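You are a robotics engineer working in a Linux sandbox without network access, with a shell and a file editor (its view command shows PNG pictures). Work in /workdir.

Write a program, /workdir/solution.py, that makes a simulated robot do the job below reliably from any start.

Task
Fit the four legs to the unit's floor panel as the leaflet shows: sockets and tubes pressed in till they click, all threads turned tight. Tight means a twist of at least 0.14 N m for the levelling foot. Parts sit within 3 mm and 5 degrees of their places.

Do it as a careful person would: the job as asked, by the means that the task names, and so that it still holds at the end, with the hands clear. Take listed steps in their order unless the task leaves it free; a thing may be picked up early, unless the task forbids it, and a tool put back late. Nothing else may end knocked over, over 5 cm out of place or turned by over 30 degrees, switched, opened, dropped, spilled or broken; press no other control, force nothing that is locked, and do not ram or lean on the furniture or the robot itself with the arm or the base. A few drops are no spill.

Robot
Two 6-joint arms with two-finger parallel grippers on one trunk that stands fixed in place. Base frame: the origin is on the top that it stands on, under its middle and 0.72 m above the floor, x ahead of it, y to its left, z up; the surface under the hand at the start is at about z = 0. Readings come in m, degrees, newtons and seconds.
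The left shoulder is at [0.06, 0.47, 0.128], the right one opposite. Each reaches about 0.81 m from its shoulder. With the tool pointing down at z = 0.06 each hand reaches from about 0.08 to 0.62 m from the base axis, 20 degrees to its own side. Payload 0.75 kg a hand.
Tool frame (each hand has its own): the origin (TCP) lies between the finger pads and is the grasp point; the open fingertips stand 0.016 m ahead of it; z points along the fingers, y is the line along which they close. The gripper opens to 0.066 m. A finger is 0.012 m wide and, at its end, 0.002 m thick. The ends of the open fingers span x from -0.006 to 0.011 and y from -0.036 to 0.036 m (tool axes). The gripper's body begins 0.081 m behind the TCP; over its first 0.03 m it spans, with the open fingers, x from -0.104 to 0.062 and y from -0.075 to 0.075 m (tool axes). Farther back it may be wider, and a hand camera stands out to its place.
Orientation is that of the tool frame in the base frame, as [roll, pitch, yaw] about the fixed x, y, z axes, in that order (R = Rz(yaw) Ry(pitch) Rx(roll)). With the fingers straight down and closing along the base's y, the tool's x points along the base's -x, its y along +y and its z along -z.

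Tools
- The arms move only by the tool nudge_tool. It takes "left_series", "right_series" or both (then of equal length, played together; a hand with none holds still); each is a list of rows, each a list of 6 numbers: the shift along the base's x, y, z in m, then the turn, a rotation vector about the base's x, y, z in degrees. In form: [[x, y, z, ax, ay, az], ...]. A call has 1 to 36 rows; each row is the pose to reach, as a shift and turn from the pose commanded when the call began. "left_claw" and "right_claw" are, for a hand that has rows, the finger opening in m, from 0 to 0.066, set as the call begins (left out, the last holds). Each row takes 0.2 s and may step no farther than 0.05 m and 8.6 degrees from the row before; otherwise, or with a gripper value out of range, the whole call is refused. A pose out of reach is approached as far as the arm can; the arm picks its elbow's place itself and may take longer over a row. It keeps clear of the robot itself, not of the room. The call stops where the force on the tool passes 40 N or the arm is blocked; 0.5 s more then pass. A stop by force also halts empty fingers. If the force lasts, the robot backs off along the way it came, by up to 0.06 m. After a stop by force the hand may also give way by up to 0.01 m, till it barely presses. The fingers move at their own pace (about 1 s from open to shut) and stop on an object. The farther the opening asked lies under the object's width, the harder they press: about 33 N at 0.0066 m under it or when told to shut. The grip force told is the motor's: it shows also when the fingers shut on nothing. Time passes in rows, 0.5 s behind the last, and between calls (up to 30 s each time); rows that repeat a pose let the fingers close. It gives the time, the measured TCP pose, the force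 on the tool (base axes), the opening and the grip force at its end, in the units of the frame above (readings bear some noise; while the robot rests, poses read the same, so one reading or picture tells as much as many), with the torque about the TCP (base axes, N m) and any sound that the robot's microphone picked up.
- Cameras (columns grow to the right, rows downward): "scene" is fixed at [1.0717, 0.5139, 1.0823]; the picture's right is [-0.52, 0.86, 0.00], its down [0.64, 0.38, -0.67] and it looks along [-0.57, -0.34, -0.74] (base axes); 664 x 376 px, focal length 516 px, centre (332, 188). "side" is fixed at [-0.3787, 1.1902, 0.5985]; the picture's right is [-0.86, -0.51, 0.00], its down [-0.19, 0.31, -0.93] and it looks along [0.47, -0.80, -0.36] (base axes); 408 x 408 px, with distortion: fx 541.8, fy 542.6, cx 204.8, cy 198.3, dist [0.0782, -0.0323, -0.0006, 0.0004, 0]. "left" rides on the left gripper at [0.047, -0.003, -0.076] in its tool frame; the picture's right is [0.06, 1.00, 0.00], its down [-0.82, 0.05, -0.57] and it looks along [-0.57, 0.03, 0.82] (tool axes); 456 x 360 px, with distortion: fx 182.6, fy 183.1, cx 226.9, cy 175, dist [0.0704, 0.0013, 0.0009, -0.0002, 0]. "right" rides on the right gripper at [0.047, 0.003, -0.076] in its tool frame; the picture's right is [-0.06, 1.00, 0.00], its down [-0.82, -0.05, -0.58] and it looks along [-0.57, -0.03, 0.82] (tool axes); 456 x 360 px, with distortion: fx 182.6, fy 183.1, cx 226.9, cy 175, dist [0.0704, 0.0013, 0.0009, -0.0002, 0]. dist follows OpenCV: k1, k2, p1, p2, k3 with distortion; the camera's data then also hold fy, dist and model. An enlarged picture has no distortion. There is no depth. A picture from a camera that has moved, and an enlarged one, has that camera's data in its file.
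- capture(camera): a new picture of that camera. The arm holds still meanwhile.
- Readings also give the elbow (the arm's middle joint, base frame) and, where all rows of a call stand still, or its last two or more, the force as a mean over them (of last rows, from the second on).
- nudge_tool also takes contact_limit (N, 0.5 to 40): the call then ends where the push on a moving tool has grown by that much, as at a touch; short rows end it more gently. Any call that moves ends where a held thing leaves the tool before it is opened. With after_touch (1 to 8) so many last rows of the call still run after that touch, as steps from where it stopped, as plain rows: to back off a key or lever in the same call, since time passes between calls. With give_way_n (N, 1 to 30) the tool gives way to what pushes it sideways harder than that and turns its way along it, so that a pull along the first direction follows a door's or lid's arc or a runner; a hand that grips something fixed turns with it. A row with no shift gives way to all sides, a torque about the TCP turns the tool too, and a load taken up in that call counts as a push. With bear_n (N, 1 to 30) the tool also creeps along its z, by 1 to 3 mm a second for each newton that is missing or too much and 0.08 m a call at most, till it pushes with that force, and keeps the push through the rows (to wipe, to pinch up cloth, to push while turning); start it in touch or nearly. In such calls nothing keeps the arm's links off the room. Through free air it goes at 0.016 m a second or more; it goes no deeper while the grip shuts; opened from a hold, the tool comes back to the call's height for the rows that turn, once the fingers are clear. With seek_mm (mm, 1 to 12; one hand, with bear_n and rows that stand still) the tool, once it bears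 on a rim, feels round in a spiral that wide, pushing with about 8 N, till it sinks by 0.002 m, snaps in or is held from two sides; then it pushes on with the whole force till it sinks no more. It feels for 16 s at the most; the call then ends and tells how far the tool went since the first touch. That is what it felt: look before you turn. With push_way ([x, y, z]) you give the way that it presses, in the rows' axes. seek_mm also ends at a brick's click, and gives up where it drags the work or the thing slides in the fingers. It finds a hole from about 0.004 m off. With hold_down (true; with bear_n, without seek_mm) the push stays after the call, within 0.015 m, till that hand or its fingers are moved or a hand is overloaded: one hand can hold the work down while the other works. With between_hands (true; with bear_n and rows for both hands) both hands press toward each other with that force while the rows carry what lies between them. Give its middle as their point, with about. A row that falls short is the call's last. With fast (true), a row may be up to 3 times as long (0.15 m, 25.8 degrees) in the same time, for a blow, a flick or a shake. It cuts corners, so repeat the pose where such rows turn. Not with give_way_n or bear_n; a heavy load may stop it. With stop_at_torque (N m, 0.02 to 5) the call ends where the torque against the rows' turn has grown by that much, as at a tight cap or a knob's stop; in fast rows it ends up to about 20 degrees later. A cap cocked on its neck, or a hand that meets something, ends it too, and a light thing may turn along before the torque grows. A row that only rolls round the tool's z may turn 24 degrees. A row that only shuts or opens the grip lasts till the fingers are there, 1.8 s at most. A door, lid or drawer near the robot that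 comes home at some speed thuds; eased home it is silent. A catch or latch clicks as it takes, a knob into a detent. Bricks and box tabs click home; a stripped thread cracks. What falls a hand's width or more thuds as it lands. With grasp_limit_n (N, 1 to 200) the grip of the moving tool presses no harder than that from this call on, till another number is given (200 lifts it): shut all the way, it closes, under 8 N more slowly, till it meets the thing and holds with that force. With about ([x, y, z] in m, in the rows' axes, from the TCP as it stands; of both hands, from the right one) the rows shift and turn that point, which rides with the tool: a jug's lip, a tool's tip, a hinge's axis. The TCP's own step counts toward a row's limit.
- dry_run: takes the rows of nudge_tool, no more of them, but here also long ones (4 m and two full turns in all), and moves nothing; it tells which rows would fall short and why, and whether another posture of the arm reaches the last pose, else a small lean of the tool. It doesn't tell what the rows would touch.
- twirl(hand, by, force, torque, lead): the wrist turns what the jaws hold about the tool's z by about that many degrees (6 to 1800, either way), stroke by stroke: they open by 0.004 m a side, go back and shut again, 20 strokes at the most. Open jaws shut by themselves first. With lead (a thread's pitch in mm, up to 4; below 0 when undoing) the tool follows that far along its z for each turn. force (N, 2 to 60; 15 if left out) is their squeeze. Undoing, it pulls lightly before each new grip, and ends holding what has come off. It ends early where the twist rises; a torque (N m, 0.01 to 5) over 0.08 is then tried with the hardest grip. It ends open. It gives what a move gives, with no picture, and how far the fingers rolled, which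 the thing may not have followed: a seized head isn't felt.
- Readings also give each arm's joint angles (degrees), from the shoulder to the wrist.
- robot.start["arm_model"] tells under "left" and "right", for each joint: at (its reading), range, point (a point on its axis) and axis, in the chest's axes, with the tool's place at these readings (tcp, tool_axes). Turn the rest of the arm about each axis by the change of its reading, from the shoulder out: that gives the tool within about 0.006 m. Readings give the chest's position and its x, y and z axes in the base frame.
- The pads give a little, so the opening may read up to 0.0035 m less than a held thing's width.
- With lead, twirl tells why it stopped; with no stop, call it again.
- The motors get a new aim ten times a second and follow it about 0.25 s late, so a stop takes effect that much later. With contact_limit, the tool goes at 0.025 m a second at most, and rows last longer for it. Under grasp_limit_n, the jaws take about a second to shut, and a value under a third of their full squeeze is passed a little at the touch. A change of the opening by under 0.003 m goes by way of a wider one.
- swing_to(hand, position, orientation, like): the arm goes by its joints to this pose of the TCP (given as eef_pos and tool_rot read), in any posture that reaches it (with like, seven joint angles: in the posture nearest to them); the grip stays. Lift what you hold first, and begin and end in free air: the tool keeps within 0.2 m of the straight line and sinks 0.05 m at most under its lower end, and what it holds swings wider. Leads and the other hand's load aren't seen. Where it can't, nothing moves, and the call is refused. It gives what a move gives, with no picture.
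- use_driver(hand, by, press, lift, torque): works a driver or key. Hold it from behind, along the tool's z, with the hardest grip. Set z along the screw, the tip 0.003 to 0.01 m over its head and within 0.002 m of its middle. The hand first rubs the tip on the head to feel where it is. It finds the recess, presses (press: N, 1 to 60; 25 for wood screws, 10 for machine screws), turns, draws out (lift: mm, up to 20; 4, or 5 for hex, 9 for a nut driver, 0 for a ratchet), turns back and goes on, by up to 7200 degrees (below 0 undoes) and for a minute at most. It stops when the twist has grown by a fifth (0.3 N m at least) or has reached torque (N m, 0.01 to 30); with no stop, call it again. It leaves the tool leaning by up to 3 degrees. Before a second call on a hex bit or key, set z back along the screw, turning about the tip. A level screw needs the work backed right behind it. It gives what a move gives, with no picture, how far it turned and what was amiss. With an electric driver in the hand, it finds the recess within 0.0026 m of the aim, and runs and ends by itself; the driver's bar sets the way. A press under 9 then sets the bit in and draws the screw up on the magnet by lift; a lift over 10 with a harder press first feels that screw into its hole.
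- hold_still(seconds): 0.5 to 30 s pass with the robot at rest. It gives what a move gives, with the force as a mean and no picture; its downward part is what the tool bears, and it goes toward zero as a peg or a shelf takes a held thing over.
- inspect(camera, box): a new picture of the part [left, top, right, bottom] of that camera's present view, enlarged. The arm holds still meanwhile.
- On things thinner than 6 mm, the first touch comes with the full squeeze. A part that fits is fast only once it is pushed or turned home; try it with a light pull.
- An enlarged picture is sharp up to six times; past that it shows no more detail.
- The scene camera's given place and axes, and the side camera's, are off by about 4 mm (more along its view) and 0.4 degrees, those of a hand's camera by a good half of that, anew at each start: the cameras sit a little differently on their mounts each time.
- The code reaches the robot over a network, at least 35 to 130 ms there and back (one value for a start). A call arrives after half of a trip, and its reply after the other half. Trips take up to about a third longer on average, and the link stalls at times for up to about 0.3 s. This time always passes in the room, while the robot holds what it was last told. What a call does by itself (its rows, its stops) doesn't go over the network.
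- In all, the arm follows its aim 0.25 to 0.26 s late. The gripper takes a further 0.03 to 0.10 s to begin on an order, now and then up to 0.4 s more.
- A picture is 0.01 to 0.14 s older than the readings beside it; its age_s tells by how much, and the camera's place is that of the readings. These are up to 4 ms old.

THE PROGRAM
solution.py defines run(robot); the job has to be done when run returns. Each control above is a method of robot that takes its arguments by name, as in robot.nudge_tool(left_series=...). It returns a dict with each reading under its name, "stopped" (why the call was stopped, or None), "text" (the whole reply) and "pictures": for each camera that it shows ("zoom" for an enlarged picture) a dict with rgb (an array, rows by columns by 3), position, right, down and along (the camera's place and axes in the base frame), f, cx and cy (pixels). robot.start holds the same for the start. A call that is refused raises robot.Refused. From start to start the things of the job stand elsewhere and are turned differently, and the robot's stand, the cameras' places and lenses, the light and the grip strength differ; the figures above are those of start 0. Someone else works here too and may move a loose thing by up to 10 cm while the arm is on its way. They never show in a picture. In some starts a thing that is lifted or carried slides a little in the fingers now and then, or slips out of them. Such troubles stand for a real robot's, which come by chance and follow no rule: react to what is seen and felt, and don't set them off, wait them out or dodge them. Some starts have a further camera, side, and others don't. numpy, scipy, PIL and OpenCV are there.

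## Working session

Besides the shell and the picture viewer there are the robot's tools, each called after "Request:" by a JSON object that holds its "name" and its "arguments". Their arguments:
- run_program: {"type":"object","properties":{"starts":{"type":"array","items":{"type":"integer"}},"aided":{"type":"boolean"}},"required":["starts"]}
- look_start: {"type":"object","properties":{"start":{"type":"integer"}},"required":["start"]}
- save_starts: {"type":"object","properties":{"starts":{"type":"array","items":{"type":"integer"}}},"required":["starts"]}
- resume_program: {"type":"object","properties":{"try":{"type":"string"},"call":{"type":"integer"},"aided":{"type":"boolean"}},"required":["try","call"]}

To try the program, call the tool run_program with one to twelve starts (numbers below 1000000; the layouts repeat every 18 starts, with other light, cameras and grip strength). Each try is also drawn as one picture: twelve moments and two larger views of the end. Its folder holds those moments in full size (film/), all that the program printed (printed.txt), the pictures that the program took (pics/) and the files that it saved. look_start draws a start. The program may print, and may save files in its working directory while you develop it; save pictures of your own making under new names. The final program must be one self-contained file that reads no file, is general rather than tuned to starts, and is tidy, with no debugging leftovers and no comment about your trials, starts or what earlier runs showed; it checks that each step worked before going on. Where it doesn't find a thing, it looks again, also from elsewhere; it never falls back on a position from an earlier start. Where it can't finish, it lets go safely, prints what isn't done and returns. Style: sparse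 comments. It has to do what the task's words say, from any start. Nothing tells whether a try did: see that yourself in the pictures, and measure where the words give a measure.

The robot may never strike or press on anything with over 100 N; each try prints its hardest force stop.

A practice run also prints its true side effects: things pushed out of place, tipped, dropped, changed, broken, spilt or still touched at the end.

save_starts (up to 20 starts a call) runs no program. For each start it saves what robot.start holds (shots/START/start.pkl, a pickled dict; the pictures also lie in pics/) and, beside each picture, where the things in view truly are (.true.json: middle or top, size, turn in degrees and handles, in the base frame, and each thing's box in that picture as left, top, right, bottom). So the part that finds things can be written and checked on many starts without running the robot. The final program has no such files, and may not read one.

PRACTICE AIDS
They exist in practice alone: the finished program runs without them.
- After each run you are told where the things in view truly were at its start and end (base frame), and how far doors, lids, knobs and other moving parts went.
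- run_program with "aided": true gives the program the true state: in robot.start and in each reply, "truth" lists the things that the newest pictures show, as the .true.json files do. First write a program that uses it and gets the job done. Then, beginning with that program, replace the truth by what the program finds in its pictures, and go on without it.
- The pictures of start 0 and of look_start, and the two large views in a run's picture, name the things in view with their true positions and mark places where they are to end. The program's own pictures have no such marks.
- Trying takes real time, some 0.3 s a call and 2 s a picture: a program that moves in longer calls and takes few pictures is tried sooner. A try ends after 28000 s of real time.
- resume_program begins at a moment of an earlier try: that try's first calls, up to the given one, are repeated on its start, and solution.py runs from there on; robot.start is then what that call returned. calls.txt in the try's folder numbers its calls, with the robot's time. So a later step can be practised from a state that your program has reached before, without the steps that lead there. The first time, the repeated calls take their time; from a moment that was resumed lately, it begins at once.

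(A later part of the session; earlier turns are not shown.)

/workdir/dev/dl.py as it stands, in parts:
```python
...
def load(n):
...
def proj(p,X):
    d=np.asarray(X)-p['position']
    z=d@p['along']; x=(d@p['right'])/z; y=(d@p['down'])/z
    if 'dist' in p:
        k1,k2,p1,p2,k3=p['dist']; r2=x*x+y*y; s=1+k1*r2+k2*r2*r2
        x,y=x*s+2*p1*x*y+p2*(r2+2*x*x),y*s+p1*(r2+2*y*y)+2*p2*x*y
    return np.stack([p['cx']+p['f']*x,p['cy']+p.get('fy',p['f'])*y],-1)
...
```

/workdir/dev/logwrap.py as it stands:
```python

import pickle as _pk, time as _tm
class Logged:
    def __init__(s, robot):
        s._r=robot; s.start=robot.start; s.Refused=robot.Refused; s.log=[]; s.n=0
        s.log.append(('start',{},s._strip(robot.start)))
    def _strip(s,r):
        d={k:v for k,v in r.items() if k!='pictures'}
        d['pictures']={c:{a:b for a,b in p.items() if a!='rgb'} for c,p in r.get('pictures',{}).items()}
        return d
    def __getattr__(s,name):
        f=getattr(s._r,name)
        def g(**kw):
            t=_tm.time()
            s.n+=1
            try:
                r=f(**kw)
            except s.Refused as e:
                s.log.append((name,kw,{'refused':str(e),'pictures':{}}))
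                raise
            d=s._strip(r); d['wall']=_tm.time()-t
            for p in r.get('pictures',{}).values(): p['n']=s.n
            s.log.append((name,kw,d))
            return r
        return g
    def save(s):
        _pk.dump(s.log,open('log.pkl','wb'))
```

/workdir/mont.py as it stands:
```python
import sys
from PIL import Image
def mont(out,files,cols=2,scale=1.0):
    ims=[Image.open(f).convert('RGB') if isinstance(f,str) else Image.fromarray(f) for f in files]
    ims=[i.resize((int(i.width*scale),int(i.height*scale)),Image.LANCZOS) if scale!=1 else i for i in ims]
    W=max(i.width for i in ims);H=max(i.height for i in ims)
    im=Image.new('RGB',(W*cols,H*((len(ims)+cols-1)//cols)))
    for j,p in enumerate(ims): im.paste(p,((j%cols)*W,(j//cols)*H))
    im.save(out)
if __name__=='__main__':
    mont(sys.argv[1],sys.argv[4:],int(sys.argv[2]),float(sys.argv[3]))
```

```bash
cd /workdir; mkdir -p src; cat > src/a_geom.py <<'E'
import cv2
import numpy as np
from numpy.linalg import inv, norm

DEG = np.pi / 180
MM = 1e-3
UP = np.array([0.0, 0.0, 1.0])
DOWNWARD = np.diag([-1.0, 1.0, -1.0])


# Geometry

def turn(v):
    return cv2.Rodrigues(np.asarray(v, float))[0]


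def rx(a):
    return turn([a, 0, 0])


def ry(a):
    return turn([0, a, 0])


def rz(a):
    return turn([0, 0, a])


def turn_vector(R):
    v = np.array([R[2, 1] - R[1, 2], R[0, 2] - R[2, 0], R[1, 0] - R[0, 1]]) / 2
    return v if np.trace(R) > 2.9999 else cv2.Rodrigues(np.ascontiguousarray(R))[0].ravel()


def turn_onto(a, b):
    v = np.cross(a, b)
    return turn(v / max(norm(v), 1e-12) * np.arctan2(norm(v), a @ b))


def wrap(a, period=2 * np.pi):
    return (a + period / 2) % period - period / 2


def pose(p=(0, 0, 0), R=np.eye(3)):
    T = np.eye(4)
    T[:3, :3], T[:3, 3] = R, p
    return T


def raised(T, dz):
    return pose(UP * dz) @ T


def apply(T, points):
    return points @ T[:3, :3].T + T[:3, 3]


def moved(T, x):
    return pose(T[:3, 3] + x[:3], turn(x[3:]) @ T[:3, :3])


def between(A, B):
    """The shift and turn that take pose A to pose B."""
    return np.r_[B[:3, 3] - A[:3, 3], turn_vector(B[:3, :3] @ A[:3, :3].T)]


def spread(xy, z, tilt, yaw):
    """Covariance of a pose, from deviations in mm and degrees."""
    return np.diag([xy * MM, xy * MM, z * MM, tilt * DEG, tilt * DEG, yaw * DEG]) ** 2


def tilt_of(T):
    return np.arccos(np.clip(T[2, 2], -1, 1))


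def yaw_of(T):
    return np.arctan2(T[1, 0], T[0, 0])


def flat_distance(A, B):
    return norm(A[:2, 3] - B[:2, 3])


E
cat > src/b_parts.py <<'E'
# The parts, as convex pieces (mm); each one's origin is under its middle

SQUARE = np.array([[1, 1], [-1, 1], [-1, -1], [1, -1]])
WHITE, BLUE, BLACK = range(3)


def lathe(*profile, at=(0, 0), sides=48):
    a = np.arange(sides) * 2 * np.pi / sides
    return MM * np.vstack([np.c_[at[0] + r * np.cos(a), at[1] + r * np.sin(a), np.full(sides, z)] for r, z in profile])


def plate(half, low, high, bevel):
    inner = half - bevel
    rings = [(inner, inner, low), (inner, inner, high)]
    rings += [(x, y, z) for x, y in ((half, inner), (inner, half)) for z in (low + bevel, high - bevel)]
    return MM * np.array([[sx * x, sy * y, z] for sx, sy in SQUARE for x, y, z in rings])


PIECES = {
    "socket": [lathe((21.3, 16), (21.3, 39.6), (20.9, 40)), plate(26, 10.5, 16, 0.9)]
    + [lathe((3, 0), (4.25, 1.3), (4.25, 11), at=16 * s, sides=16) for s in SQUARE],
    "tube": [lathe((14.8, 0), (16.1, 1.5), (16.1, 24)), lathe((19.3, 24), (19.3, 28)),
             lathe((17.2, 28), (17.2, 70)), lathe((14.4, 70), (14.4, 88), (12.7, 90))],
    "foot": [lathe((19.2, 0), (19.2, 24)), lathe((27.3, 24), (27.3, 34.5), (26, 36))],
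}
COLOUR = {"socket": BLUE, "tube": BLACK, "foot": BLACK}
HEIGHT = {"socket": 0.040, "tube": 0.090, "foot": 0.036}
GRIP_HEIGHT = {"socket": 0.036, "tube": 0.050, "foot": 0.034}
GRIP_WIDTH = {"socket": 0.0426, "tube": 0.0344, "foot": 0.0546}

PANEL_HALF = np.array([0.182, 0.125])
PANEL_TOP = 0.018
CORNERS = SQUARE * [0.140, 0.080]
HOLES = SQUARE * 0.016
HOLE_RADIUS = 0.005


E
cat > src/c_vision.py <<'E'
# Pictures

def camera_pose(picture):
    U, _, V = np.linalg.svd(np.c_[picture["right"], picture["down"], picture["along"]])
    return pose(picture["position"], U @ V)


def sample(image, uv):
    flat = np.nan_to_num(uv.reshape(-1, 2) - 0.5, nan=-9.0).astype("f4")
    grid = np.resize(flat, (len(flat) // 1024 + 1, 1024, 2))
    values = cv2.remap(image, grid, None, cv2.INTER_LINEAR)
    return values.reshape(-1, *image.shape[2:])[:len(flat)].reshape(*uv.shape[:-1], *image.shape[2:])


class View:
    """A picture and the pose it was taken from. In each of its layers one colour of part stands out."""

    def __init__(self, picture, T):
        self.T = T
        self.focal = np.array([picture["f"], picture.get("fy", picture["f"])])
        self.centre = np.array([picture["cx"], picture["cy"]])
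        self.dist = picture.get("dist", np.zeros(5))
        self.rgb = rgb = picture["rgb"].astype("f4")
        self.size = np.array(rgb.shape[1::-1])
        grey = rgb.mean(2)
        self.layers = np.dstack([grey, rgb[..., 2] - 1.25 * rgb[..., 0], -0.5 * (grey + rgb.max(2))])
        self.covered = np.zeros(grey.shape, "u1")

    def project(self, points):
        c = (points - self.T[:3, 3]) @ self.T[:3, :3]
        xy = c[..., :2] / np.where(c[..., 2:] > 0.004, c[..., 2:], np.nan)
        r2 = np.minimum((xy ** 2).sum(-1, keepdims=True), 4.0)
        k1, k2, p1, p2, k3 = self.dist
        p = np.array([p2, p1])
        return self.centre + self.focal * (xy * (1 + r2 * (k1 + r2 * (k2 + r2 * k3)) + 2 * (xy @ p)[..., None]) + r2 * p)

    def slopes(self, points, origin):
        """How the points' pixels change as their body shifts, and turns about origin: n x 2 x 6."""
        uv = self.project(points)
        G = np.stack([self.project(points + 1e-5 * e) - uv for e in np.eye(3)], -1) / 1e-5
        return np.concatenate([G, np.cross((points - origin)[:, None], G)], -1)

    def shows(self, uv, border=3):
        return ((uv > border) & (uv < self.size - border)).all(-1) & (sample(self.covered, uv) == 0)

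    def mask(self, pieces, grow=0):
        image = np.zeros_like(self.covered)
        for piece in pieces:
            uv = self.project(piece)
            if np.isfinite(uv).all():
                hull = cv2.convexHull(np.clip(16 * (uv - 0.5), -3e5, 3e5).astype("i4"))
                cv2.fillConvexPoly(image, hull, 255, shift=4)
        return cv2.dilate(image, np.ones((2 * grow + 1,) * 2, "u1"))


def pieces_at(kind, T):
    return [apply(T, piece) for piece in PIECES[kind]]


NO_EDGES = np.zeros((0, 6))


def part_edges(view, kind, T):
    """Rows of (point, outward normal in the picture, layer) along a part's silhouette."""
    pieces = pieces_at(kind, T)
    pixels = [view.project(piece) for piece in pieces]
    everything = np.vstack(pixels)
    if not np.isfinite(everything).all():
        return NO_EDGES
    step = max(1.5, min(np.ptp(everything, axis=0).max(), 500) / 60)
    rows = []
    for piece, uv in zip(pieces, pixels):
        ring = cv2.convexHull(uv.astype("f4"), returnPoints=False).ravel()
        ring = np.r_[ring, ring[0]]
        sides = np.diff(uv[ring], axis=0)
        lengths = norm(sides, axis=1) + 1e-9
        ends = np.cumsum(lengths)
        along = np.arange(step / 2, ends[-1], step)
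        i = np.searchsorted(ends, along)
        back = ((ends[i] - along) / lengths[i])[:, None]
        points = piece[ring[i]] * back + piece[ring[i + 1]] * (1 - back)
        rows.append(np.c_[points, sides[i, ::-1] * [1, -1] / lengths[i, None], np.full(len(i), COLOUR[kind])])
    rows = np.vstack(rows)
    return rows[sample(view.mask(pieces), view.project(rows[:, :3]) + 2 * rows[:, 3:5]) < 64]


def panel_edges(view, T, open_corners=range(4)):
    """Rows as in part_edges for the holes and for the borders of the top that have no white face under them."""
    eye = apply(inv(T), view.T[:3, 3])
    points, outward = [], []
    for axis in (0, 1):
        along = np.arange(0.004 - PANEL_HALF[1 - axis], PANEL_HALF[1 - axis] - 0.003, 0.004)[:, None]
        for way in np.eye(2)[axis] * [[1], [-1]]:
            if axis == 0 or eye[:2] @ way < PANEL_HALF[axis]:
                points.append(way * PANEL_HALF + along * np.eye(2)[1 - axis])
                outward.append(way + 0 * along)
    circle = lathe((1 / MM, 0), sides=12)[:, :2]
    for corner in open_corners:
        for hole in HOLES:
            points.append(CORNERS[corner] + hole + HOLE_RADIUS * circle)
            outward.append(-circle)
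    points, outward = np.vstack(points), np.vstack(outward)
    points = apply(T, np.c_[points, np.full(len(points), PANEL_TOP)])
    tangent = np.c_[-outward[:, 1], outward[:, 0], 0 * outward[:, 0]] @ T[:3, :3].T
    side = view.project(points + 1e-4 * tangent) - view.project(points)
    rows = np.c_[points, side[:, ::-1] * [-1, 1] / norm(side, axis=1)[:, None], np.full(len(points), WHITE)]
    return rows[np.isfinite(rows).all(1)]


def visible(view, edges):
    return edges[view.shows(view.project(edges[:, :3]))]


def directions(view, layer, blur):
    """Which way a layer falls at each pixel, as vectors that are near unit length at clear edges."""
    smooth = cv2.GaussianBlur(view.layers[..., layer], (0, 0), blur)
    fall = np.dstack([cv2.Sobel(smooth, -1, 1, 0), cv2.Sobel(smooth, -1, 0, 1)]) * (-2.5 * blur / 8)
    faint = 4 + 0.12 * cv2.GaussianBlur(view.layers[..., WHITE], (0, 0), blur)
    return (fall / np.hypot(norm(fall, axis=2), faint)[..., None] * (view.covered == 0)[..., None]).astype("f4")


def search(view, edges, T, cov, draws=1200):
    """Coarse alignment: the shift and turn, drawn from cov, that best lays the edges on the picture's."""
    rng = np.random.default_rng(0)
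    uv = view.project(edges[:, :3])
    edges = edges[((uv > -30) & (uv < view.size + 30)).all(1)]
    edges = edges[rng.permutation(len(edges))[:250]]
    if len(edges) < 10:
        return np.zeros(6)
    root = np.linalg.cholesky(cov)
    uv, A = view.project(edges[:, :3]), view.slopes(edges[:, :3], T[:3, 3]) @ root
    stiffness, modes = np.linalg.eigh(np.einsum("nij,nik->jk", A, A) / len(A))
    reach = np.sqrt(stiffness[-1])
    if reach < 1.0:
        return np.zeros(6)
    X = np.vstack([np.zeros(6), 1.3 * rng.normal(size=(draws, 6))])
    for blur in np.clip(reach / 5, 1.2, 6) * np.array([1, 1, 0.8, 0.6, 0.45, 0.35]):
        shifted = uv + np.einsum("nij,kj->kni", A, X)
        score = -0.004 * len(edges) * (X ** 2).sum(1)
        for layer in np.unique(edges[:, 5]).astype(int):
            own = edges[:, 5] == layer
            match = (sample(directions(view, layer, max(blur, 1.0)), shifted[:, own]) * edges[own, 3:5]).sum(-1)
            score += (np.maximum(match, 0) ** 3).sum(1)
        best = X[np.argsort(-score)[:12]]
        steps = rng.normal(size=(300, 6)) * np.minimum(0.5, blur / np.sqrt(np.abs(stiffness) + 1e-9)) @ modes.T
        X = np.vstack([best, np.repeat(best, 25, 0) + steps * rng.uniform(0.3, 1.2, (300, 1))])
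    return root @ best[0]


def edge_offsets(view, edges, span):
    """How far out from each edge point the picture's edge lies, and a weight for how clear it is."""
    s = np.arange(-span - 1, span + 1.1, 0.5)
    line = view.project(edges[:, :3])[:, None] + s[:, None] * edges[:, None, 3:5]
    across = edges[:, None, [4, 3]] * [1, -1]
    values = sum(sample(view.layers, line + k * across) for k in (-0.8, 0, 0.8)) / 3
    n = np.arange(len(edges))
    profile = values[n, :, edges[:, 5].astype(int)]
    fall = (profile[:, :-4] + profile[:, 1:-3] - profile[:, 3:-1] - profile[:, 4:]) / 2
    fall *= view.shows(line[:, 2:-2], 2.5)
    s = s[2:-2]
    peak = (fall * np.exp(-0.5 * (s / span) ** 2)).argmax(1)
    k = np.clip(peak, 1, len(s) - 2)
    a, b, c = fall[n, k - 1], fall[n, k], fall[n, k + 1]
    offset = s[k] + 0.5 * np.clip(0.5 * (a - c) / np.minimum(a - 2 * b + c, -1e-6), -1, 1)
    clear = b / (3 + 0.05 * values[n, k + 2, WHITE])
    return offset, np.clip((clear - 1) / 2, 0, 1) * (peak == k)


class Fit:
    """The pose near T (covariance cov) at which edges_at(pose) lie on the picture's edges."""

    def __init__(self, view, edges_at, T, cov):
        self.shift, self.cov, self.found, self.support = search(view, edges_at(T), T, cov), cov, 0, 0.0
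        prior = inv(cov)
        scale = max(1.0, view.focal[0] / norm(view.T[:3, 3] - T[:3, 3]) / 2500)
        for span in (5, 3, 2, 2):
            self.T = moved(T, self.shift)
            edges = visible(view, edges_at(self.T))
            self.shown = len(edges)
            if self.shown < 10:
                self.found, self.support = 0, 0.0
                return
            offset, clear = edge_offsets(view, edges, round(span * scale))
            A = np.einsum("ni,nij->nj", edges[:, 3:5], view.slopes(edges[:, :3], self.T[:3, 3]))
            trust = min(1.0, 60 / (clear.sum() + 1)) / (0.35 * scale) ** 2
            step = np.zeros(6)
            for width in np.geomspace(span * 0.6, 0.5, 6) * scale:
                weight = trust * clear / (1 + ((offset - A @ step) / width) ** 2) ** 1.5
                self.cov = inv(A.T @ (A * weight[:, None]) + prior)
                step = self.cov @ (A.T @ (weight * offset) - prior @ self.shift)
            self.shift = between(T, moved(self.T, step))
        self.T = moved(T, self.shift)
        self.edges, self.matched = edges, (clear > 0.1) & (np.abs(offset - A @ step) < scale)
        self.found, self.support = int(self.matched.sum()), float(self.matched.mean())


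E
cat > src/d_arm.py <<'E'
# What is known of the arms' and cameras' errors and of the panel's place

ELBOW_OFFSET, UPPER_ARM, FOREARM, WRIST_TO_TCP = 0.05955, 0.3, 0.3, 0.2
WRIST_REACH = 0.597
HANDS = ("left", "right")


class Belief:
    """A Kalman filter over named groups of unknowns."""

    def __init__(self):
        self.x, self.P, self.slots, self.prior = np.zeros(0), np.zeros((0, 0)), {}, {}

    def add(self, name, deviations):
        n, self.prior[name] = len(self.x), np.diag(np.square(deviations))
        self.slots[name] = slot = slice(n, n + len(deviations))
        self.x, self.P = np.pad(self.x, (0, len(deviations))), np.pad(self.P, (0, len(deviations)))
        self.P[slot, slot] = self.prior[name]

    def __getitem__(self, name):
        return self.x[self.slots[name]]

    def fade(self, name, keep):
        slot = self.slots[name]
        self.x[slot] *= keep
        self.P[slot] *= keep
        self.P[:, slot] *= keep
        self.P[slot, slot] += (1 - keep ** 2) * self.prior[name]

    def loosen(self, name, deviations):
        slot = self.slots[name]
        self.P[slot, slot] += np.diag(np.square(deviations))

    def slopes(self, function):
        """How the pose that function gives depends on the unknowns."""
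        T, H = function(), np.zeros((6, len(self.x)))
        for i in range(len(self.x)):
            self.x[i] += 1e-4
            H[:, i] = between(T, function()) / 1e-4
            self.x[i] -= 1e-4
        return H

    def update(self, H, before, fit):
        gain = self.P @ H.T @ inv(before)
        self.x += gain @ fit.shift
        self.P -= gain @ (before - fit.cov) @ gain.T
        self.P = (self.P + self.P.T) / 2


# Arms

class Blocked(Exception):
    """A move that should have been free was stopped or fell short."""


class Arm:
    """One arm. Poses are true ones; its joints' errors, sag and friction are allowed for here."""

    def __init__(self, robot, hand, belief):
        self.robot, self.hand, self.belief = robot, hand, belief
        start = robot.start
        self.shoulder = np.add(start["chest position"], start["arm_model"][hand]["point"][1])
        self.read(start)
        self.mount = inv(self.forward(self.q)) @ camera_pose(start["pictures"][hand])
        self.command = None
        self.lag = np.zeros(6)
        self.band = np.array([0.31, 0.56, 0.55, 0.21, 0.17, 0.36]) * DEG
        belief.add((hand, "joints"), np.array([1, 1, 1, 2, 2, 3]) * DEG)
        belief.add((hand, "flex"), [0.02, 0.02, 0.02, 0.003, 0.003, 0.003])
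        belief.add((hand, "base"), np.sqrt(spread(2.5, 2, 0.15, 0.1).diagonal()))
        belief.add((hand, "local"), np.sqrt(spread(0.6, 0.6, 0.12, 0.12).diagonal()))
        belief.add((hand, "camera"), np.sqrt(spread(2.5, 2.5, 0.3, 0.3).diagonal()))

    def forward(self, q):
        base = rz(q[0])
        elbow = base @ ry(q[1] + q[2])
        R = elbow @ rz(q[3]) @ ry(q[4]) @ rz(q[5])
        wrist = self.shoulder + base @ ry(q[1]) @ [ELBOW_OFFSET, 0, UPPER_ARM] + FOREARM * elbow[:, 2]
        return pose(wrist + WRIST_TO_TCP * R[:, 2], R)

    def wrist(self, T):
        return T[:3, 3] - WRIST_TO_TCP * T[:3, 2] - self.shoulder

    def inverse(self, T):
        w = self.wrist(T)
        upper, slant = np.hypot(ELBOW_OFFSET, UPPER_ARM), np.arctan2(ELBOW_OFFSET, UPPER_ARM)
        bend = np.arccos(np.clip((w @ w - upper ** 2 - FOREARM ** 2) / (2 * upper * FOREARM), -1, 1))
        lift = np.arctan2(norm(w[:2]), w[2]) - np.arctan2(FOREARM * np.sin(bend), upper + FOREARM * np.cos(bend))
        swing = np.arctan2(w[1], w[0])
        R = (rz(swing) @ ry(lift + bend)).T @ T[:3, :3]
        return np.array([swing, lift - slant, bend + slant, np.arctan2(R[1, 2], R[0, 2]),
                         np.arccos(np.clip(R[2, 2], -1, 1)), np.arctan2(R[2, 1], -R[2, 0])])

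    @staticmethod
    def levers(q):
        return ELBOW_OFFSET * np.cos(q[1]) + UPPER_ARM * np.sin(q[1]), FOREARM * np.sin(q[1] + q[2])

    def true_pose(self, q):
        joints, flex, base, local = (self.belief[self.hand, name] for name in ("joints", "flex", "base", "local"))
        upper, fore = self.levers(q)
        give = [flex[3] * q[0], flex[0] * upper + flex[1] * fore, flex[2] * fore, 0, flex[4] * (q[4] - 1.5), flex[5] * q[5]]
        return moved(moved(pose(), base) @ self.forward(q + joints + give), local)

    def joints_for(self, T):
        q = self.inverse(T)
        for _ in range(4):
            q = self.inverse(moved(self.forward(q), between(self.true_pose(q), T)))
        return q

    @property
    def T(self):
        return self.true_pose(self.q)

    def camera(self):
        return self.T @ moved(self.mount, self.belief[self.hand, "camera"])

    def sag(self, q):
        upper, fore = self.levers(q)
        return np.array([0, 3.3 * upper + 2.25 * fore, 1.52 * fore, 0, 0.1, 0]) * DEG

    def note(self, T):
        q = self.inverse(T)
        if hasattr(self, "mount"):
            way = between(self.forward(self.q), T)
            self.belief.fade((self.hand, "local"), np.exp(-norm(way[:3]) / 0.2 - norm(way[3:])))
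        self.q = q

    def read(self, reply):
        roll, pitch, yaw = np.radians(reply[self.hand + "_tool_rot"])
        self.note(pose(reply[self.hand + "_eef_pos"], rz(yaw) @ ry(pitch) @ rx(roll)))
        self.gap = reply[self.hand + "_finger_gap"]
        self.force = np.array(reply[self.hand + "_wrist_force"])
        self.torque = np.array(reply[self.hand + "_ft_torque"])
        self.reply = reply

    def within_reach(self, T):
        """T, leaning toward the shoulder as far as the arm's length asks."""
        out = T[:3, 3] - self.shoulder
        axis = np.cross(out, UP) / norm(out[:2])
        for _ in range(90):
            if norm(self.wrist(T)) <= WRIST_REACH:
                break
            T = moved(T, np.r_[0, 0, 0, 0.5 * DEG * axis])
        return T

    def polar(self, T):
        out = T[:3, 3] - self.shoulder
        swing = np.arctan2(out[1], out[0])
        R = rz(-swing) @ T[:3, :3]
        lean = turn_onto(-UP, R[:, 2])
        return np.r_[swing, norm(out[:2]), T[2, 3], yaw_of(lean.T @ R @ DOWNWARD), turn_vector(lean)[:2]]

    def from_polar(self, swing, radius, z, roll=0.0, lean_x=0.0, lean_y=0.0):
        position = self.shoulder * [1, 1, 0] + rz(swing) @ [radius, 0, z]
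        return pose(position, rz(swing) @ turn([lean_x, lean_y, 0]) @ rz(roll) @ DOWNWARD)

    def path(self, targets, speed):
        """Poses 0.2 s apart through the targets, round the shoulder, easing in and out."""
        knots = np.array([self.polar(T) for T in [self.T, *targets]])
        d = np.diff(knots, axis=0)
        length = np.sqrt((d[:, 0] * np.maximum(knots[1:, 1], knots[:-1, 1])) ** 2 + d[:, 1] ** 2 + d[:, 2] ** 2)
        angle = np.abs(d[:, 0] + d[:, 3]) + norm(d[:, 4:], axis=1)
        at = np.r_[0, np.cumsum(np.maximum(length / (0.2 * speed), angle / (7 * DEG)) + 1e-6)]
        rows = int(np.ceil(at[-1] + 1.6))
        pace = np.minimum(1, np.minimum(0.5 + 0.5 * np.arange(rows), 0.25 + 0.4 * np.arange(rows)[::-1]))
        times = np.cumsum(pace) / pace.sum() * at[-1]
        return [self.within_reach(self.from_polar(*(np.interp(t, at, k) for k in knots.T))) for t in times]

    def anchor(self):
        """Command the pose where the arm is, so that the command is known again."""
        T = self.forward(self.q - self.sag(self.q) + self.lag)
        angles = np.arctan2(T[2, 1], T[2, 2]), -np.arcsin(T[2, 0]), yaw_of(T)
        self.read(self.robot.swing_to(hand=self.hand, position=T[:3, 3].tolist(), orientation=np.degrees(angles).tolist(),
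                                      like=self.reply[self.hand + "_joint angles"]))
        self.command = T

    def send(self, commands, claw=None, **options):
        """Play commanded poses; says whether all of them were played."""
        steps, last = [], self.command
        for T in commands:
            way = between(last, T)
            n = int(max(norm(way[:3]) / 0.048, norm(way[3:]) / (8.4 * DEG))) + 1
            steps += [moved(last, way * (i + 1) / n) for i in range(n)]
            last = T
        if claw is not None:
            options[self.hand + "_claw"] = claw
        while steps:
            rows = np.array([between(self.command, T) for T in steps[:36]]) / [1, 1, 1, DEG, DEG, DEG]
            rows = rows[np.cumsum(norm(rows[:, 3:], axis=1) > 160) == 0]
            self.read(self.robot.nudge_tool(**{self.hand + "_series": rows.tolist()}, **options))
            self.command, steps = steps[len(rows) - 1], steps[len(rows):]
            if self.reply["stopped"] or "out of reach" in self.reply["text"]:
                return False
        return True

    def commands_for(self, poses):
        Q = np.array([self.q] + [self.joints_for(T) for T in poses])
        commands = []
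        for i in range(1, len(Q)):
            lead = np.clip((Q[i] - Q[max(0, i - 3)]) / (0.08 * DEG), -1, 1)
            commands.append(Q[i] - self.sag(Q[i]) + self.lag + self.band * lead)
        return commands, Q[-1], lead

    def move(self, *targets, speed=0.2, claw=None):
        if self.command is None:
            self.anchor()
        commands, goal, lead = self.commands_for(self.path(targets, speed))
        if not self.send([self.forward(q) for q in commands], claw):
            self.command = None
            raise Blocked(self.reply["stopped"] or "out of reach")
        short = np.clip(goal - self.q, -0.4 * DEG, 0.4 * DEG) * (np.abs(lead) == 1)
        self.lag += 0.25 * short
        self.band += 0.1 * short * lead

    def grip(self, claw):
        self.send([self.command], claw)


E
cat > src/e_world.py <<'E'
# The work place

class World:
    def __init__(self, robot):
        self.robot, self.belief = robot, Belief()
        self.arms = {hand: Arm(robot, hand, self.belief) for hand in HANDS}
        self.lenses = robot.start["pictures"]
        self.fixed = [name for name in self.lenses if name not in HANDS]
        for name in self.fixed:
            self.belief.add(name, np.sqrt(spread(6, 6, 0.5, 0.5).diagonal()))
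        self.belief.add("panel", [0.012, 0.012, 2 * DEG])

    @property
    def panel(self):
        x, y, yaw = self.belief["panel"]
        return pose([x, y, 0], rz(yaw))

    def camera(self, name):
        return self.arms[name].camera() if name in HANDS else moved(camera_pose(self.lenses[name]), self.belief[name])

    def view_of(self, name, picture):
        if name in HANDS:
            arm = self.arms[name]
            arm.note(camera_pose(picture) @ inv(arm.mount))
        view = View(picture, self.camera(name))
        view.name = name
        return view

    def look(self, name, points=None):
        """A new picture, enlarged to the given points."""
        if points is not None:
            lens = View(self.lenses[name], self.camera(name))
            uv = lens.project(points)
            low, high = np.clip(uv.min(0), 0, lens.size), np.clip(uv.max(0), 0, lens.size)
            part = max(((high - low) / lens.size).max(), 1 / 6)
            if np.isfinite(uv).all() and part < 0.8:
                half = part * lens.size / 2
                middle = np.clip((low + high) / 2, half, lens.size - half)
                box = np.r_[middle - half, middle + half].round().astype(int).tolist()
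                return self.view_of(name, self.robot.inspect(camera=name, box=box)["pictures"]["zoom"])
        return self.view_of(name, self.robot.capture(camera=name)["pictures"][name])

    def sight_panel(self, view):
        """Correct the belief by where the view shows the panel."""
        H = self.belief.slopes(lambda: view.T @ inv(self.camera(view.name)) @ self.panel)
        cov = H @ self.belief.P @ H.T
        lever = np.eye(6)
        lever[:3, 3:] = np.cross(np.eye(3), self.panel[:3, 3] - view.T[:3, 3]).T
        cov += lever @ (spread(0.3, 0.3, 0.06, 0.06) if view.name in HANDS else spread(0.2, 0.2, 0.01, 0.01)) @ lever.T
        fit = Fit(view, lambda T: panel_edges(view, T), self.panel, cov)
        fit.surprise = np.sqrt(fit.shift @ inv(cov) @ fit.shift)
        if fit.found > 60:
            self.belief.update(H, cov, fit)
            view.T = self.panel @ inv(fit.T) @ view.T
        return fit


E
cat > dev/lib.py <<'E'
import glob
from dl import *
exec(''.join(open(f).read() for f in sorted(glob.glob('/workdir/src/*.py'))))
class Fake:
    Refused=RuntimeError
    def __init__(s,start): s.start=start
def draw(view,fit=None,k=2,edges=None,gamma=.75):
    im=cv2.resize((255*(view.rgb/255)**gamma).astype('u1'),None,fx=k,fy=k,interpolation=cv2.INTER_CUBIC)
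    cs,_=cv2.findContours(cv2.resize(view.covered,None,fx=k,fy=k),cv2.RETR_LIST,cv2.CHAIN_APPROX_NONE); cv2.drawContours(im,cs,-1,(255,0,255),1)
    def dots(uv,m):
        for a,o in zip(uv,m):
            if np.isfinite(a).all() and abs(a).max()<3000: cv2.circle(im,tuple(int(v) for v in a*k),1,(0,255,0) if o else (255,0,0),-1)
    if fit is not None and hasattr(fit,'uv'): dots(fit.uv,fit.matched)
    if edges is not None: dots(view.project(edges[:,:3]),np.ones(len(edges)))
    return im
_init=Fit.__init__
def _fi(s,view,*a,**k):
    _init(s,view,*a,**k)
    if hasattr(s,'edges'): s.uv=view.project(s.edges[:,:3])
Fit.__init__=_fi
U=np.array([1e3]*3+[180/np.pi]*3)
E
cat > /tmp/a.py <<'E'
import sys,time; sys.path.insert(0,'/workdir/dev')
from lib import *
L=load(3); pan=L[0][2]['truth'][0]
W=World(Fake(L[0][2])); W.belief['panel'][:]=[*pan['centre'][:2],pan['yaw']*DEG]
def go(c,p):
    t=time.time();v=W.view_of(c,p);T0=inv(W.panel)@v.T; f=W.sight_panel(v)
    print(c,f.found,round(f.support,2),between(T0,inv(W.panel)@v.T)*U,round(f.surprise,1),W.belief['panel']*[1e3,1e3,57.3],round(time.time()-t,2))
for c,p in L[0][2]['pictures'].items(): go(c,p)
for n,kw,r in L[1:]:
    for p in r['pictures'].values(): go(kw['camera'],p)
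for k in W.belief.slots: print(k,W.belief[k]*1e3,np.sqrt(W.belief.P.diagonal()[W.belief.slots[k]])*1e3)
E
python3 /tmp/a.py
```

```text
scene 318 0.79 [ 3.82  -3.197 -0.611  0.094 -0.043  0.367] 0.3 [314.619  -9.49  -90.353] 0.18
right 172 0.91 [-2.066 -5.881  1.601  0.477  2.059  3.206] 1.5 [316.772  -8.874 -90.296] 0.13
left 252 0.93 [ 0.829 -0.286 -0.075  0.701  0.73   0.34 ] 0.6 [317.06   -8.257 -90.286] 0.14
side 381 0.94 [-1.989 -3.867 -0.198 -0.014 -0.207 -0.151] 0.6 [317.908  -8.51  -90.175] 0.12
scene 302 0.77 [-1.599  0.443  0.851 -0.039 -0.042 -0.027] 1.6 [317.751  -8.842 -90.146] 0.04
scene 82 0.9 [-0.387  0.504 -1.892  0.048 -0.052 -0.032] 1.7 [317.612  -8.901 -90.127] 0.12
scene 33 0.26 [0. 0. 0. 0. 0. 0.] 1.3 [317.612  -8.901 -90.127] 0.04
scene 115 0.99 [-0.03  -0.124  1.399 -0.041  0.021  0.016] 2.0 [317.634  -8.911 -90.131] 0.04
scene 173 0.99 [ 0.056 -0.221  0.915 -0.005  0.03   0.004] 1.3 [317.701  -8.897 -90.137] 0.04
side 125 1.0 [ 1.556 -0.602  1.908 -0.053 -0.063 -0.059] 1.4 [317.87   -8.45  -90.112] 0.1
side 90 1.0 [ 0.252 -0.236  0.088  0.007 -0.003 -0.016] 0.6 [317.941  -8.377 -90.106] 0.03
side 68 1.0 [ 0.427  0.183 -0.39  -0.003  0.025  0.018] 0.9 [317.893  -8.296 -90.114] 0.03
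side 0 0.0 [0. 0. 0. 0. 0. 0.] 0.0 [317.893  -8.296 -90.114] 0.02
side 30 1.0 [0. 0. 0. 0. 0. 0.] 1.1 [317.893  -8.296 -90.114] 0.03
side 0 0.0 [0. 0. 0. 0. 0. 0.] 0.0 [317.893  -8.296 -90.114] 0.02
side 132 1.0 [ 0.508 -0.185  0.298  0.004 -0.018 -0.014] 1.2 [317.965  -8.178 -90.111] 0.03
side 65 1.0 [ 0.038  0.088 -0.127 -0.001  0.001 -0.001] 0.5 [317.956  -8.181 -90.113] 0.03
side 97 1.0 [ 0.088  0.228 -0.252 -0.004  0.015  0.012] 0.5 [317.902  -8.179 -90.121] 0.03
side 13 0.57 [0. 0. 0. 0. 0. 0.] 1.4 [317.902  -8.179 -90.121] 0.03
side 0 0.0 [0. 0. 0. 0. 0. 0.] 0.0 [317.902  -8.179 -90.121] 0.02
side 46 0.67 [0. 0. 0. 0. 0. 0.] 1.5 [317.902  -8.179 -90.121] 0.03
right 174 0.87 [-0.955 -2.763 -1.577  0.1   -0.066  0.053] 1.2 [318.273  -9.516 -90.08 ] 0.11
left 271 0.67 [-0.646 -1.175  1.278  0.303 -0.027 -0.167] 1.7 [317.684  -9.29  -90.037] 0.12
left 240 0.59 [-0.21   0.08  -0.687 -0.155  0.004  0.029] 1.1 [317.685  -9.802 -90.036] 0.04
left 232 0.57 [ 0.141 -0.03   0.084  0.003  0.013 -0.059] 0.4 [317.781  -9.821 -90.041] 0.04
left 449 0.91 [ 1.903 -0.247 -0.264  0.098  0.345  0.056] 1.2 [317.813  -9.749 -90.035] 0.12
left 271 0.67 [ 0.179  0.121  0.025 -0.055 -0.027 -0.038] 0.5 [317.916  -9.746 -90.042] 0.04
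left 394 0.8 [ 0.18  -0.052 -0.165  0.016  0.154  0.004] 0.9 [318.021  -9.694 -90.048] 0.04
left 319 0.83 [-0.444 -0.241  0.277 -0.108  0.023 -0.03 ] 1.1 [318.025  -9.778 -90.047] 0.04
left 319 0.91 [0.125 0.344 0.001 0.028 0.014 0.108] 1.0 [318.174  -9.741 -90.056] 0.12
left 373 0.94 [ 0.284  0.132  0.036  0.029 -0.015  0.009] 0.5 [318.296  -9.699 -90.063] 0.04
left 369 0.91 [ 0.781  0.005  0.183  0.02   0.034 -0.04 ] 1.0 [318.441  -9.739 -90.071] 0.04
left 366 0.75 [-0.436  0.084 -0.156 -0.003  0.053  0.041] 0.9 [318.53   -9.71  -90.076] 0.04
left 300 0.74 [-0.169  0.078 -0.21  -0.046  0.111 -0.144] 1.2 [318.398  -9.769 -90.068] 0.04
left 401 0.81 [ 0.205 -0.281 -0.096 -0.062  0.029  0.012] 0.7 [318.407  -9.778 -90.069] 0.04
left 198 0.54 [-0.193 -0.052  0.394 -0.004  0.107 -0.063] 1.0 [318.392  -9.83  -90.066] 0.13
left 255 0.63 [ 0.66   0.009 -0.515 -0.076 -0.126  0.011] 1.7 [318.505  -9.902 -90.072] 0.04
left 388 0.96 [0.622 0.105 0.087 0.022 0.045 0.027] 0.8 [318.596  -9.932 -90.077] 0.04
left 307 0.76 [-0.057 -0.293  0.392  0.119  0.026 -0.151] 1.6 [318.683  -9.937 -90.081] 0.04
left 406 0.82 [-0.313  0.353  0.022 -0.029  0.005 -0.029] 0.5 [318.655  -9.945 -90.08 ] 0.04
left 225 0.57 [ 0.051 -0.013 -0.005 -0.009  0.007  0.052] 0.4 [318.657  -9.943 -90.081] 0.04
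left 341 0.69 [-0.192 -0.154 -0.065  0.043 -0.036  0.076] 0.7 [318.644  -9.955 -90.08 ] 0.04
left 335 0.83 [ 0.52  -0.004 -0.355 -0.071  0.002 -0.024] 1.1 [318.749  -9.963 -90.087] 0.04
left 229 0.57 [-0.696 -0.078  0.263  0.032  0.09  -0.036] 1.4 [318.725  -9.979 -90.084] 0.04
left 386 0.78 [ 1.009  0.462 -0.035  0.018  0.079  0.037] 1.5 [318.785  -9.987 -90.088] 0.04
left 408 0.83 [-0.535 -0.286 -0.05  -0.006 -0.011 -0.095] 1.2 [318.794  -9.959 -90.088] 0.04
left 48 0.3 [0. 0. 0. 0. 0. 0.] 1.4 [318.794  -9.959 -90.088] 0.11
right 455 0.92 [ 3.884 -0.644 -0.617 -0.339  0.242  0.032] 1.6 [318.711  -9.105 -90.091] 0.13
right 443 0.9 [-0.215  0.583  0.957  0.101 -0.01  -0.024] 1.4 [318.68   -9.01  -90.094] 0.04
right 241 0.6 [ 0.336  1.058  1.497 -0.29   0.259  0.168] 1.9 [318.837  -8.926 -90.082] 0.13
right 390 0.79 [-0.534 -0.691  0.171  0.006  0.044 -0.18 ] 1.3 [319.073  -8.893 -90.063] 0.04
right 252 0.62 [-0.422  0.435  0.595 -0.128  0.14  -0.059] 1.1 [319.265  -8.904 -90.048] 0.04
right 270 0.67 [ 0.087  0.161  0.588  0.017  0.044 -0.064] 1.0 [319.251  -8.917 -90.049] 0.04
right 336 0.74 [ 0.767  0.026  0.028 -0.047 -0.062  0.063] 1.5 [319.35   -8.864 -90.043] 0.04
right 378 0.77 [-1.144  0.054  0.003 -0.008  0.112  0.024] 1.8 [319.615  -8.734 -90.024] 0.04
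right 433 0.88 [ 0.438  0.238  0.022 -0.026 -0.02  -0.041] 0.7 [319.541  -8.729 -90.03 ] 0.04
right 296 0.73 [-0.461  0.188  0.267  0.072  0.027  0.022] 1.0 [319.635  -8.751 -90.023] 0.04
right 343 0.92 [-1.399  0.661  3.694  0.351  0.748 -0.083] 6.5 [319.601  -8.874 -90.021] 0.04
right 313 0.77 [-0.469 -0.214  0.441 -0.095  0.169  0.09 ] 1.8 [319.837  -8.79  -90.005] 0.04
right 391 0.85 [ 0.889 -0.318 -0.738 -0.072 -0.166 -0.031] 2.1 [319.826  -8.675 -90.006] 0.04
right 463 0.94 [0.005 0.368 0.536 0.053 0.062 0.114] 1.5 [319.823  -8.639 -90.007] 0.04
right 299 0.84 [-0.377 -0.075  0.477 -0.095  0.016  0.075] 1.1 [319.894  -8.589 -90.001] 0.13
right 437 0.88 [ 0.092  0.062 -0.077  0.062 -0.073 -0.007] 0.7 [319.897  -8.564 -90.002] 0.04
right 315 0.78 [ 0.207 -0.224  0.496 -0.054  0.107  0.074] 1.3 [319.914  -8.531 -90.   ] 0.04
right 466 0.94 [-0.071  0.051 -0.103  0.011 -0.027 -0.057] 0.5 [319.913  -8.532 -90.001] 0.04
right 317 0.84 [ 0.577  0.015 -0.884 -0.08  -0.179  0.04 ] 2.2 [319.972  -8.499 -89.998] 0.04
right 307 0.79 [-0.733  0.048  0.146 -0.052  0.086  0.044] 1.4 [320.001  -8.53  -89.995] 0.04
right 245 0.73 [ 0.359  0.069 -0.273 -0.055 -0.058 -0.104] 1.1 [319.995  -8.501 -89.996] 0.04
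right 261 0.65 [ 0.336 -0.014  0.11  -0.107 -0.096 -0.021] 1.1 [319.97   -8.476 -89.998] 0.04
right 381 0.77 [-0.456  0.14   0.016 -0.007 -0.074  0.051] 0.8 [319.981  -8.483 -89.998] 0.04
right 315 0.78 [ 0.066 -0.058  0.097 -0.021 -0.004  0.012] 0.3 [319.983  -8.486 -89.998] 0.04
right 137 0.63 [-0.101 -0.903 -0.205  0.018 -0.155  0.108] 1.5 [320.132  -8.538 -89.988] 0.12
('left', 'joints') [ -7.817   3.488  -9.409  26.329   2.37  -13.722] [3.988 5.988 5.808 1.112 2.741 5.559]
('left', 'flex') [ 1.896  3.803 -2.366  0.302 -0.962 -0.875] [ 5.801 16.716 17.193  2.011  1.743  0.905]
('left', 'base') [ 0.153  0.631  0.447  0.704  2.322 -0.1  ] [2.123 1.746 1.404 1.945 1.53  1.715]
('left', 'local') [-0.011  0.015 -0.004  0.015 -0.007 -0.102] [0.598 0.598 0.599 2.088 2.09  2.088]
('left', 'camera') [ 0.448  0.768 -0.383 -0.22   5.066 -0.353] [0.43  0.504 1.079 1.082 1.106 5.186]
('right', 'joints') [ -3.661 -20.846 -10.823  19.329 -30.348 -65.911] [3.666 5.774 5.885 0.972 3.023 5.41 ]
('right', 'flex') [-8.878 40.64  40.385  0.895 -0.937 -0.59 ] [ 5.539 16.143 16.94   1.493  1.782  0.77 ]
('right', 'base') [-1.264 -0.316  0.865 -1.562  6.92  -0.349] [2.061 1.72  1.422 1.729 1.286 1.71 ]
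('right', 'local') [-0.321 -0.1   -0.131 -1.516  0.103  1.313] [0.516 0.486 0.539 1.6   1.625 1.542]
('right', 'camera') [-0.346  2.97   0.638  0.048 -0.284 -1.294] [0.354 0.402 1.146 0.924 1.045 5.184]
scene [ 2.205 -0.651  0.405 -1.44  -1.05   5.878] [2.548 1.903 0.613 0.482 0.478 2.852]
side [ 2.907 -1.532  1.481 -4.247  1.068  1.471] [3.072 1.821 0.594 0.485 0.416 2.88 ]
panel [  320.132    -8.538 -1570.477] [1.761 1.861 2.843]
```

```bash
cd /workdir; cat > dev/e3.py <<'E'
np.set_printoptions(precision=2,suppress=True,linewidth=170)
U=np.array([1e3]*3+[180/np.pi]*3)
def extra(r): return [l for l in r['text'].split('\n') if not l.startswith(('time','left_','right_','chest')) and 'joints allow' not in l]
def main(robot):
    TR=robot.start['truth']; pan=TR[0]
    W=World(robot); W.belief['panel'][:]=[*pan['centre'][:2],pan['yaw']*DEG]
    P0=W.panel
    for c,p in robot.start['pictures'].items(): W.sight_panel(W.view_of(c,p))
    a=W.arms['left']; b=W.arms['right']
    b.move(b.from_polar(0,.25,.25))
    down=lambda p,yaw:pose(p,rz(yaw*DEG)@DOWNWARD)
    for p,yaw in(([.17,.05,.17],-10),([.35,.18,.18],-110),([.25,.12,.12],-60)):
        a.move(down(p,yaw)); f=W.sight_panel(W.look('left')); print('cal',f.found,f.surprise)
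    a.move(down([.315,.10,.05],-90))
    for g in(.066,.05,.034,0.004,.066):
        a.grip(g); a.grip(g); W.look('left'); print(robot.n,a.gap)
    box=lambda T,r:T[:3,3]+r*np.array([[x,y,z] for x in(-1,1) for y in(-1,1) for z in(-1,1)])
    W.look('side',box(raised(a.T,.07),.1))
    a.move(down([.315,.10,.05],0)); W.look('side',box(raised(a.T,.07),.1))
    a.move(raised(a.T,.13))
    Z={'socket':.0075,'tube':.0235,'foot':.095}
    for kind,t in zip(('socket','tube','foot'),TR[1:4]):
        Tp=W.panel@inv(P0)@pose([*t['centre'][:2],0],rz(t['yaw']*DEG))
        sw=a.polar(Tp)[0]/DEG
        yaw=sw+wrap(t['yaw']-sw,90) if kind=='socket' else sw
        a.move(raised(a.T,0),down(Tp[:3,3]+[0,0,.18],yaw),down(Tp[:3,3]+[0,0,HEIGHT[kind]+.03],yaw),claw=.066)
        W.look('left')
        v=W.look('left',box(raised(Tp,HEIGHT[kind]/2),.04))
        f=Fit(v,lambda T:part_edges(v,kind,T),Tp,spread(4,2,.2,3)); print(robot.n,kind,'table fit',f.shift*U,f.found,f.support)
        Tp=f.T
        G=down(Tp[:3,3]+[0,0,GRIP_HEIGHT[kind]],yaw)
        a.move(raised(G,.02),G,speed=.08); print('at grasp',between(G,a.T)*U)
        W.look('left')
        a.grip(0); print('closed',a.gap,a.reply['left_finger_force'],between(G,a.T)*U,extra(a.reply),a.reply['time'])
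        held=inv(a.T)@Tp
        corner=min(range(4),key=lambda i:norm(apply(W.panel,np.r_[CORNERS[i],0])-a.shoulder))
        goal=lambda:W.panel@pose([*CORNERS[corner],Z[kind]])
        k=min(range(4),key=lambda k:abs(a.polar(goal()@pose(R=rz(k*np.pi/2))@inv(held))[3]))
        goal=lambda:W.panel@pose([*CORNERS[corner],Z[kind]],rz(k*np.pi/2))
        depth={'socket':.0105,'tube':.024,'foot':.02}[kind]
        H=raised(goal()@inv(held),depth+.03)
        a.move(raised(a.T,.19-a.T[2,3]),raised(H,.19-H[2,3]),H)
        for h in(.012,.004):
            v=W.look('left'); 
            f=W.sight_panel(v); print(robot.n,'panel',f.found,f.surprise,f.shift*U)
            v=W.look('left',box(raised(a.T@held,.018),.026))
            v.covered[int(v.project(a.T[:3,3])[1]):]=255*(kind=='tube')
            f=Fit(v,lambda T:part_edges(v,kind,T),a.T@held,spread(1.5,1.5,1.5,2)); print(robot.n,kind,'held fit',f.shift*U,f.found,f.support,np.sqrt(f.cov.diagonal())*U)
            held=inv(a.T)@f.T; print('   held',held[:3,3]*1e3,held[:3,2]*57.3)
            H=raised(goal()@inv(held),depth+h); a.move(H,speed=.05); print('   err',between(H,a.T)*U)
        for d in np.arange(.003,depth+.022 if kind!='foot' else .016,.003):
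            H=raised(goal()@inv(held),depth-d)
            q=a.joints_for(H); qp=a.joints_for(raised(H,.005))
            ok=a.send([a.forward(q-a.sag(q)+a.lag+a.band*np.clip((q-qp)/(.08*DEG),-1,1))])
            print(robot.n,'push %.0f'%(d*1e3),between(goal(),a.T@held)*U,a.force,a.torque,a.gap,a.reply['stopped'],extra(a.reply))
            if not ok or 'click' in a.reply['text']: break
        W.look('left')
        if kind=='foot':
            r=robot.twirl(hand='left',by=1800,torque=0.2,lead=3); a.read(r); print(robot.n,r['time'],extra(r),between(goal(),a.T@held)*U)
        a.grip(.066); a.send([raised(a.command,.03*i) for i in(1,2,3)]); a.anchor()
        r=robot.capture(camera='left'); print([t for t in r['truth'] if norm(np.array(t['centre'][:2])-goal()[:2,3])<.05 or 'panel' in t['name']])
        W.look('side',box(raised(goal(),.02),.04))
def run(robot):
    robot=Logged(robot)
    try: main(robot)
    finally: robot.save()
E
cat src/*.py dev/logwrap.py dev/e3.py > solution.py
```

```text
(no output)
```

Request:
{"name": "run_program", "arguments": {"starts": [17], "aided": true}}

```text
start 17: the program ran to its end; ended at 152 s after 111 calls; force stops 1, the hardest at 45 N; side effects: none; picture: runs/005_start17/film.png
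truly, at the start (base frame, m): unit floor panel middle [0.315, -0.01, 0.009], turned -90.0 degrees; leg socket middle [0.387, 0.296, 0.02], turned -161.0 degrees; leg tube middle [0.496, 0.375, 0.045], turned -131.0 degrees; levelling foot middle [0.17, 0.256, 0.018], turned -18.0 degrees; leg socket middle [0.313, -0.364, 0.02], turned -73.0 degrees; leg tube middle [0.457, -0.284, 0.045], turned -69.0 degrees; levelling foot middle [0.216, -0.374, 0.018], turned -76.0 degrees; leg socket middle [0.395, 0.403, 0.02], turned 108.0 degrees; leg tube middle [0.265, 0.417, 0.045], turned 60.0 degrees; levelling foot middle [0.285, 0.267, 0.018], turned 47.0 degrees; leg socket middle [0.17, -0.281, 0.02], turned 94.0 degrees; leg tube middle [0.42, -0.387, 0.045], turned -111.0 degrees; levelling foot middle [0.291, -0.274, 0.018], turned 40.0 degrees; leaflet middle [0.616, -0.062, 0.092], turned -91.0 degrees; spoon rest middle [0.327, -0.488, 0.025], turned 0.0 degrees; spoon rest middle [0.419, -0.488, 0.025], turned 0.0 degrees
truly, at the end (base frame, m): unit floor panel middle [0.315, -0.01, 0.009], turned -90.0 degrees; leg socket middle [0.235, 0.13, 0.028], turned 180.0 degrees; leg tube middle [0.25, 0.241, 0.018], turned 29.0 degrees; levelling foot middle [0.297, 0.06, 0.036], turned -98.0 degrees; leg socket middle [0.313, -0.364, 0.02], turned -73.0 degrees; leg tube middle [0.457, -0.284, 0.045], turned -69.0 degrees; levelling foot middle [0.216, -0.374, 0.018], turned -76.0 degrees; leg socket middle [0.395, 0.403, 0.02], turned 108.0 degrees; leg tube middle [0.265, 0.417, 0.045], turned 60.0 degrees; levelling foot middle [0.286, 0.267, 0.018], turned 47.0 degrees; leg socket middle [0.17, -0.281, 0.02], turned 94.0 degrees; leg tube middle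 [0.42, -0.387, 0.045], turned -111.0 degrees; levelling foot middle [0.291, -0.274, 0.018], turned 40.0 degrees; spoon rest middle [0.327, -0.488, 0.025], turned 0.0 degrees; spoon rest middle [0.235, -0.488, 0.025], turned 0.0 degrees; cross divider middle [0.315, -0.56, 0.027], turned 0.0 degrees
 (left hand): the force on the tool passed its limit at 45 N (the readings are from after the stop); the commanded pose is now the measured one']
[{'name': 'unit floor panel', 'centre': [0.315, -0.01, 0.009], 'size': [0.364, 0.25, 0.018], 'yaw': -90.0, 'tilt': 0, 'foot_top_z': [0.0, 0.018]}, {'name': 'leg socket', 'centre': [0.235, 0.13, 0.028], 'size': [0.052, 0.052, 0.04], 'yaw': 180.0, 'tilt': 0, 'foot_top_z': [0.008, 0.048]}, {'name': 'leg tube', 'centre': [0.224, 0.15, 0.078], 'size': [0.039, 0.039, 0.09], 'yaw': -168.0, 'tilt': 40, 'foot_top_z': [0.027, 0.129]}]
89 foot table fit [-0.11 -0.49  0.31  0.13  0.05 -0.66] 163 0.8763440860215054
at grasp [-0.   -0.07  0.45  0.22  0.02  0.1 ]
closed 0.0535 28.4 [ 0.08 -0.18 -0.55  0.04 -0.07  0.09] ['stops so far: 1, the hardest at 45 N'] 94.2
94 panel 248 0.7466848968288812 [ 0.48  0.18  0.26  0.01 -0.08 -0.03]
95 foot held fit [ 0.02 -0.12 -0.24  0.43  0.47  0.41] 143 0.7944444444444444 [0.14 0.14 0.1  0.27 0.28 0.84]
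   held [ 0.1  -0.11 33.69] [ -0.78   0.07 -57.29]
   err [ 0.16 -0.01 -0.33 -0.21  0.19  0.24]
97 panel 254 0.4496090010238462 [ 0.05  0.04  0.22  0.02 -0.    0.  ]
98 foot held fit [-0.05  0.03 -0.05  0.03  0.07  0.57] 142 0.7888888888888889 [0.14 0.14 0.1  0.27 0.28 0.83]
   held [ 0.16 -0.12 33.74] [ -0.85   0.1  -57.29]
   err [ 1.24 -0.42  0.06  0.18 -0.08 -0.02]
100 push 3 [ 0.51 -0.74 16.26 -0.18 -0.01  0.03] [ 0.8 -2.3  2.6] [ 0.06  0.01 -0.02] 0.0535 None ['stops so far: 1, the hardest at 45 N']
101 push 6 [ 0.85 -0.91 14.77 -0.11 -0.08  0.03] [-0.1 -0.4  3. ] [ 0.05  0.13 -0.06] 0.0535 None ['stops so far: 1, the hardest at 45 N']
102 push 9 [ 0.64 -0.82 11.68 -0.12 -0.07  0.01] [ 0.3 -0.7  3.5] [0.06 0.09 0.01] 0.0535 None ['stops so far: 1, the hardest at 45 N']
103 push 12 [ 0.53 -0.43  8.08 -0.12 -0.07 -0.  ] [-0.7 -0.6  3.1] [ 0.06  0.07 -0.01] 0.0535 None ['stops so far: 1, the hardest at 45 N']
104 push 15 [ 0.32 -0.33  5.99 -0.12 -0.07 -0.01] [ 0.1 -1.7  3.9] [0.07 0.08 0.  ] 0.0535 None ['stops so far: 1, the hardest at 45 N']
106 147.4 ['stops so far: 1, the hardest at 45 N', 'fingers rolled: 170.0', 'strokes: 2', 'stopped: the grip shut on nothing'] [-0.71 -1.76 -6.33 -0.89  0.71  9.51]
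[{'name': 'unit floor panel', 'centre': [0.315, -0.01, 0.009], 'size': [0.364, 0.25, 0.018], 'yaw': -90.0, 'tilt': 0, 'foot_top_z': [0.0, 0.018]}, {'name': 'leg socket', 'centre': [0.235, 0.13, 0.028], 'size': [0.052, 0.052, 0.04], 'yaw': 180.0, 'tilt': 0, 'foot_top_z': [0.008, 0.048]}]
```

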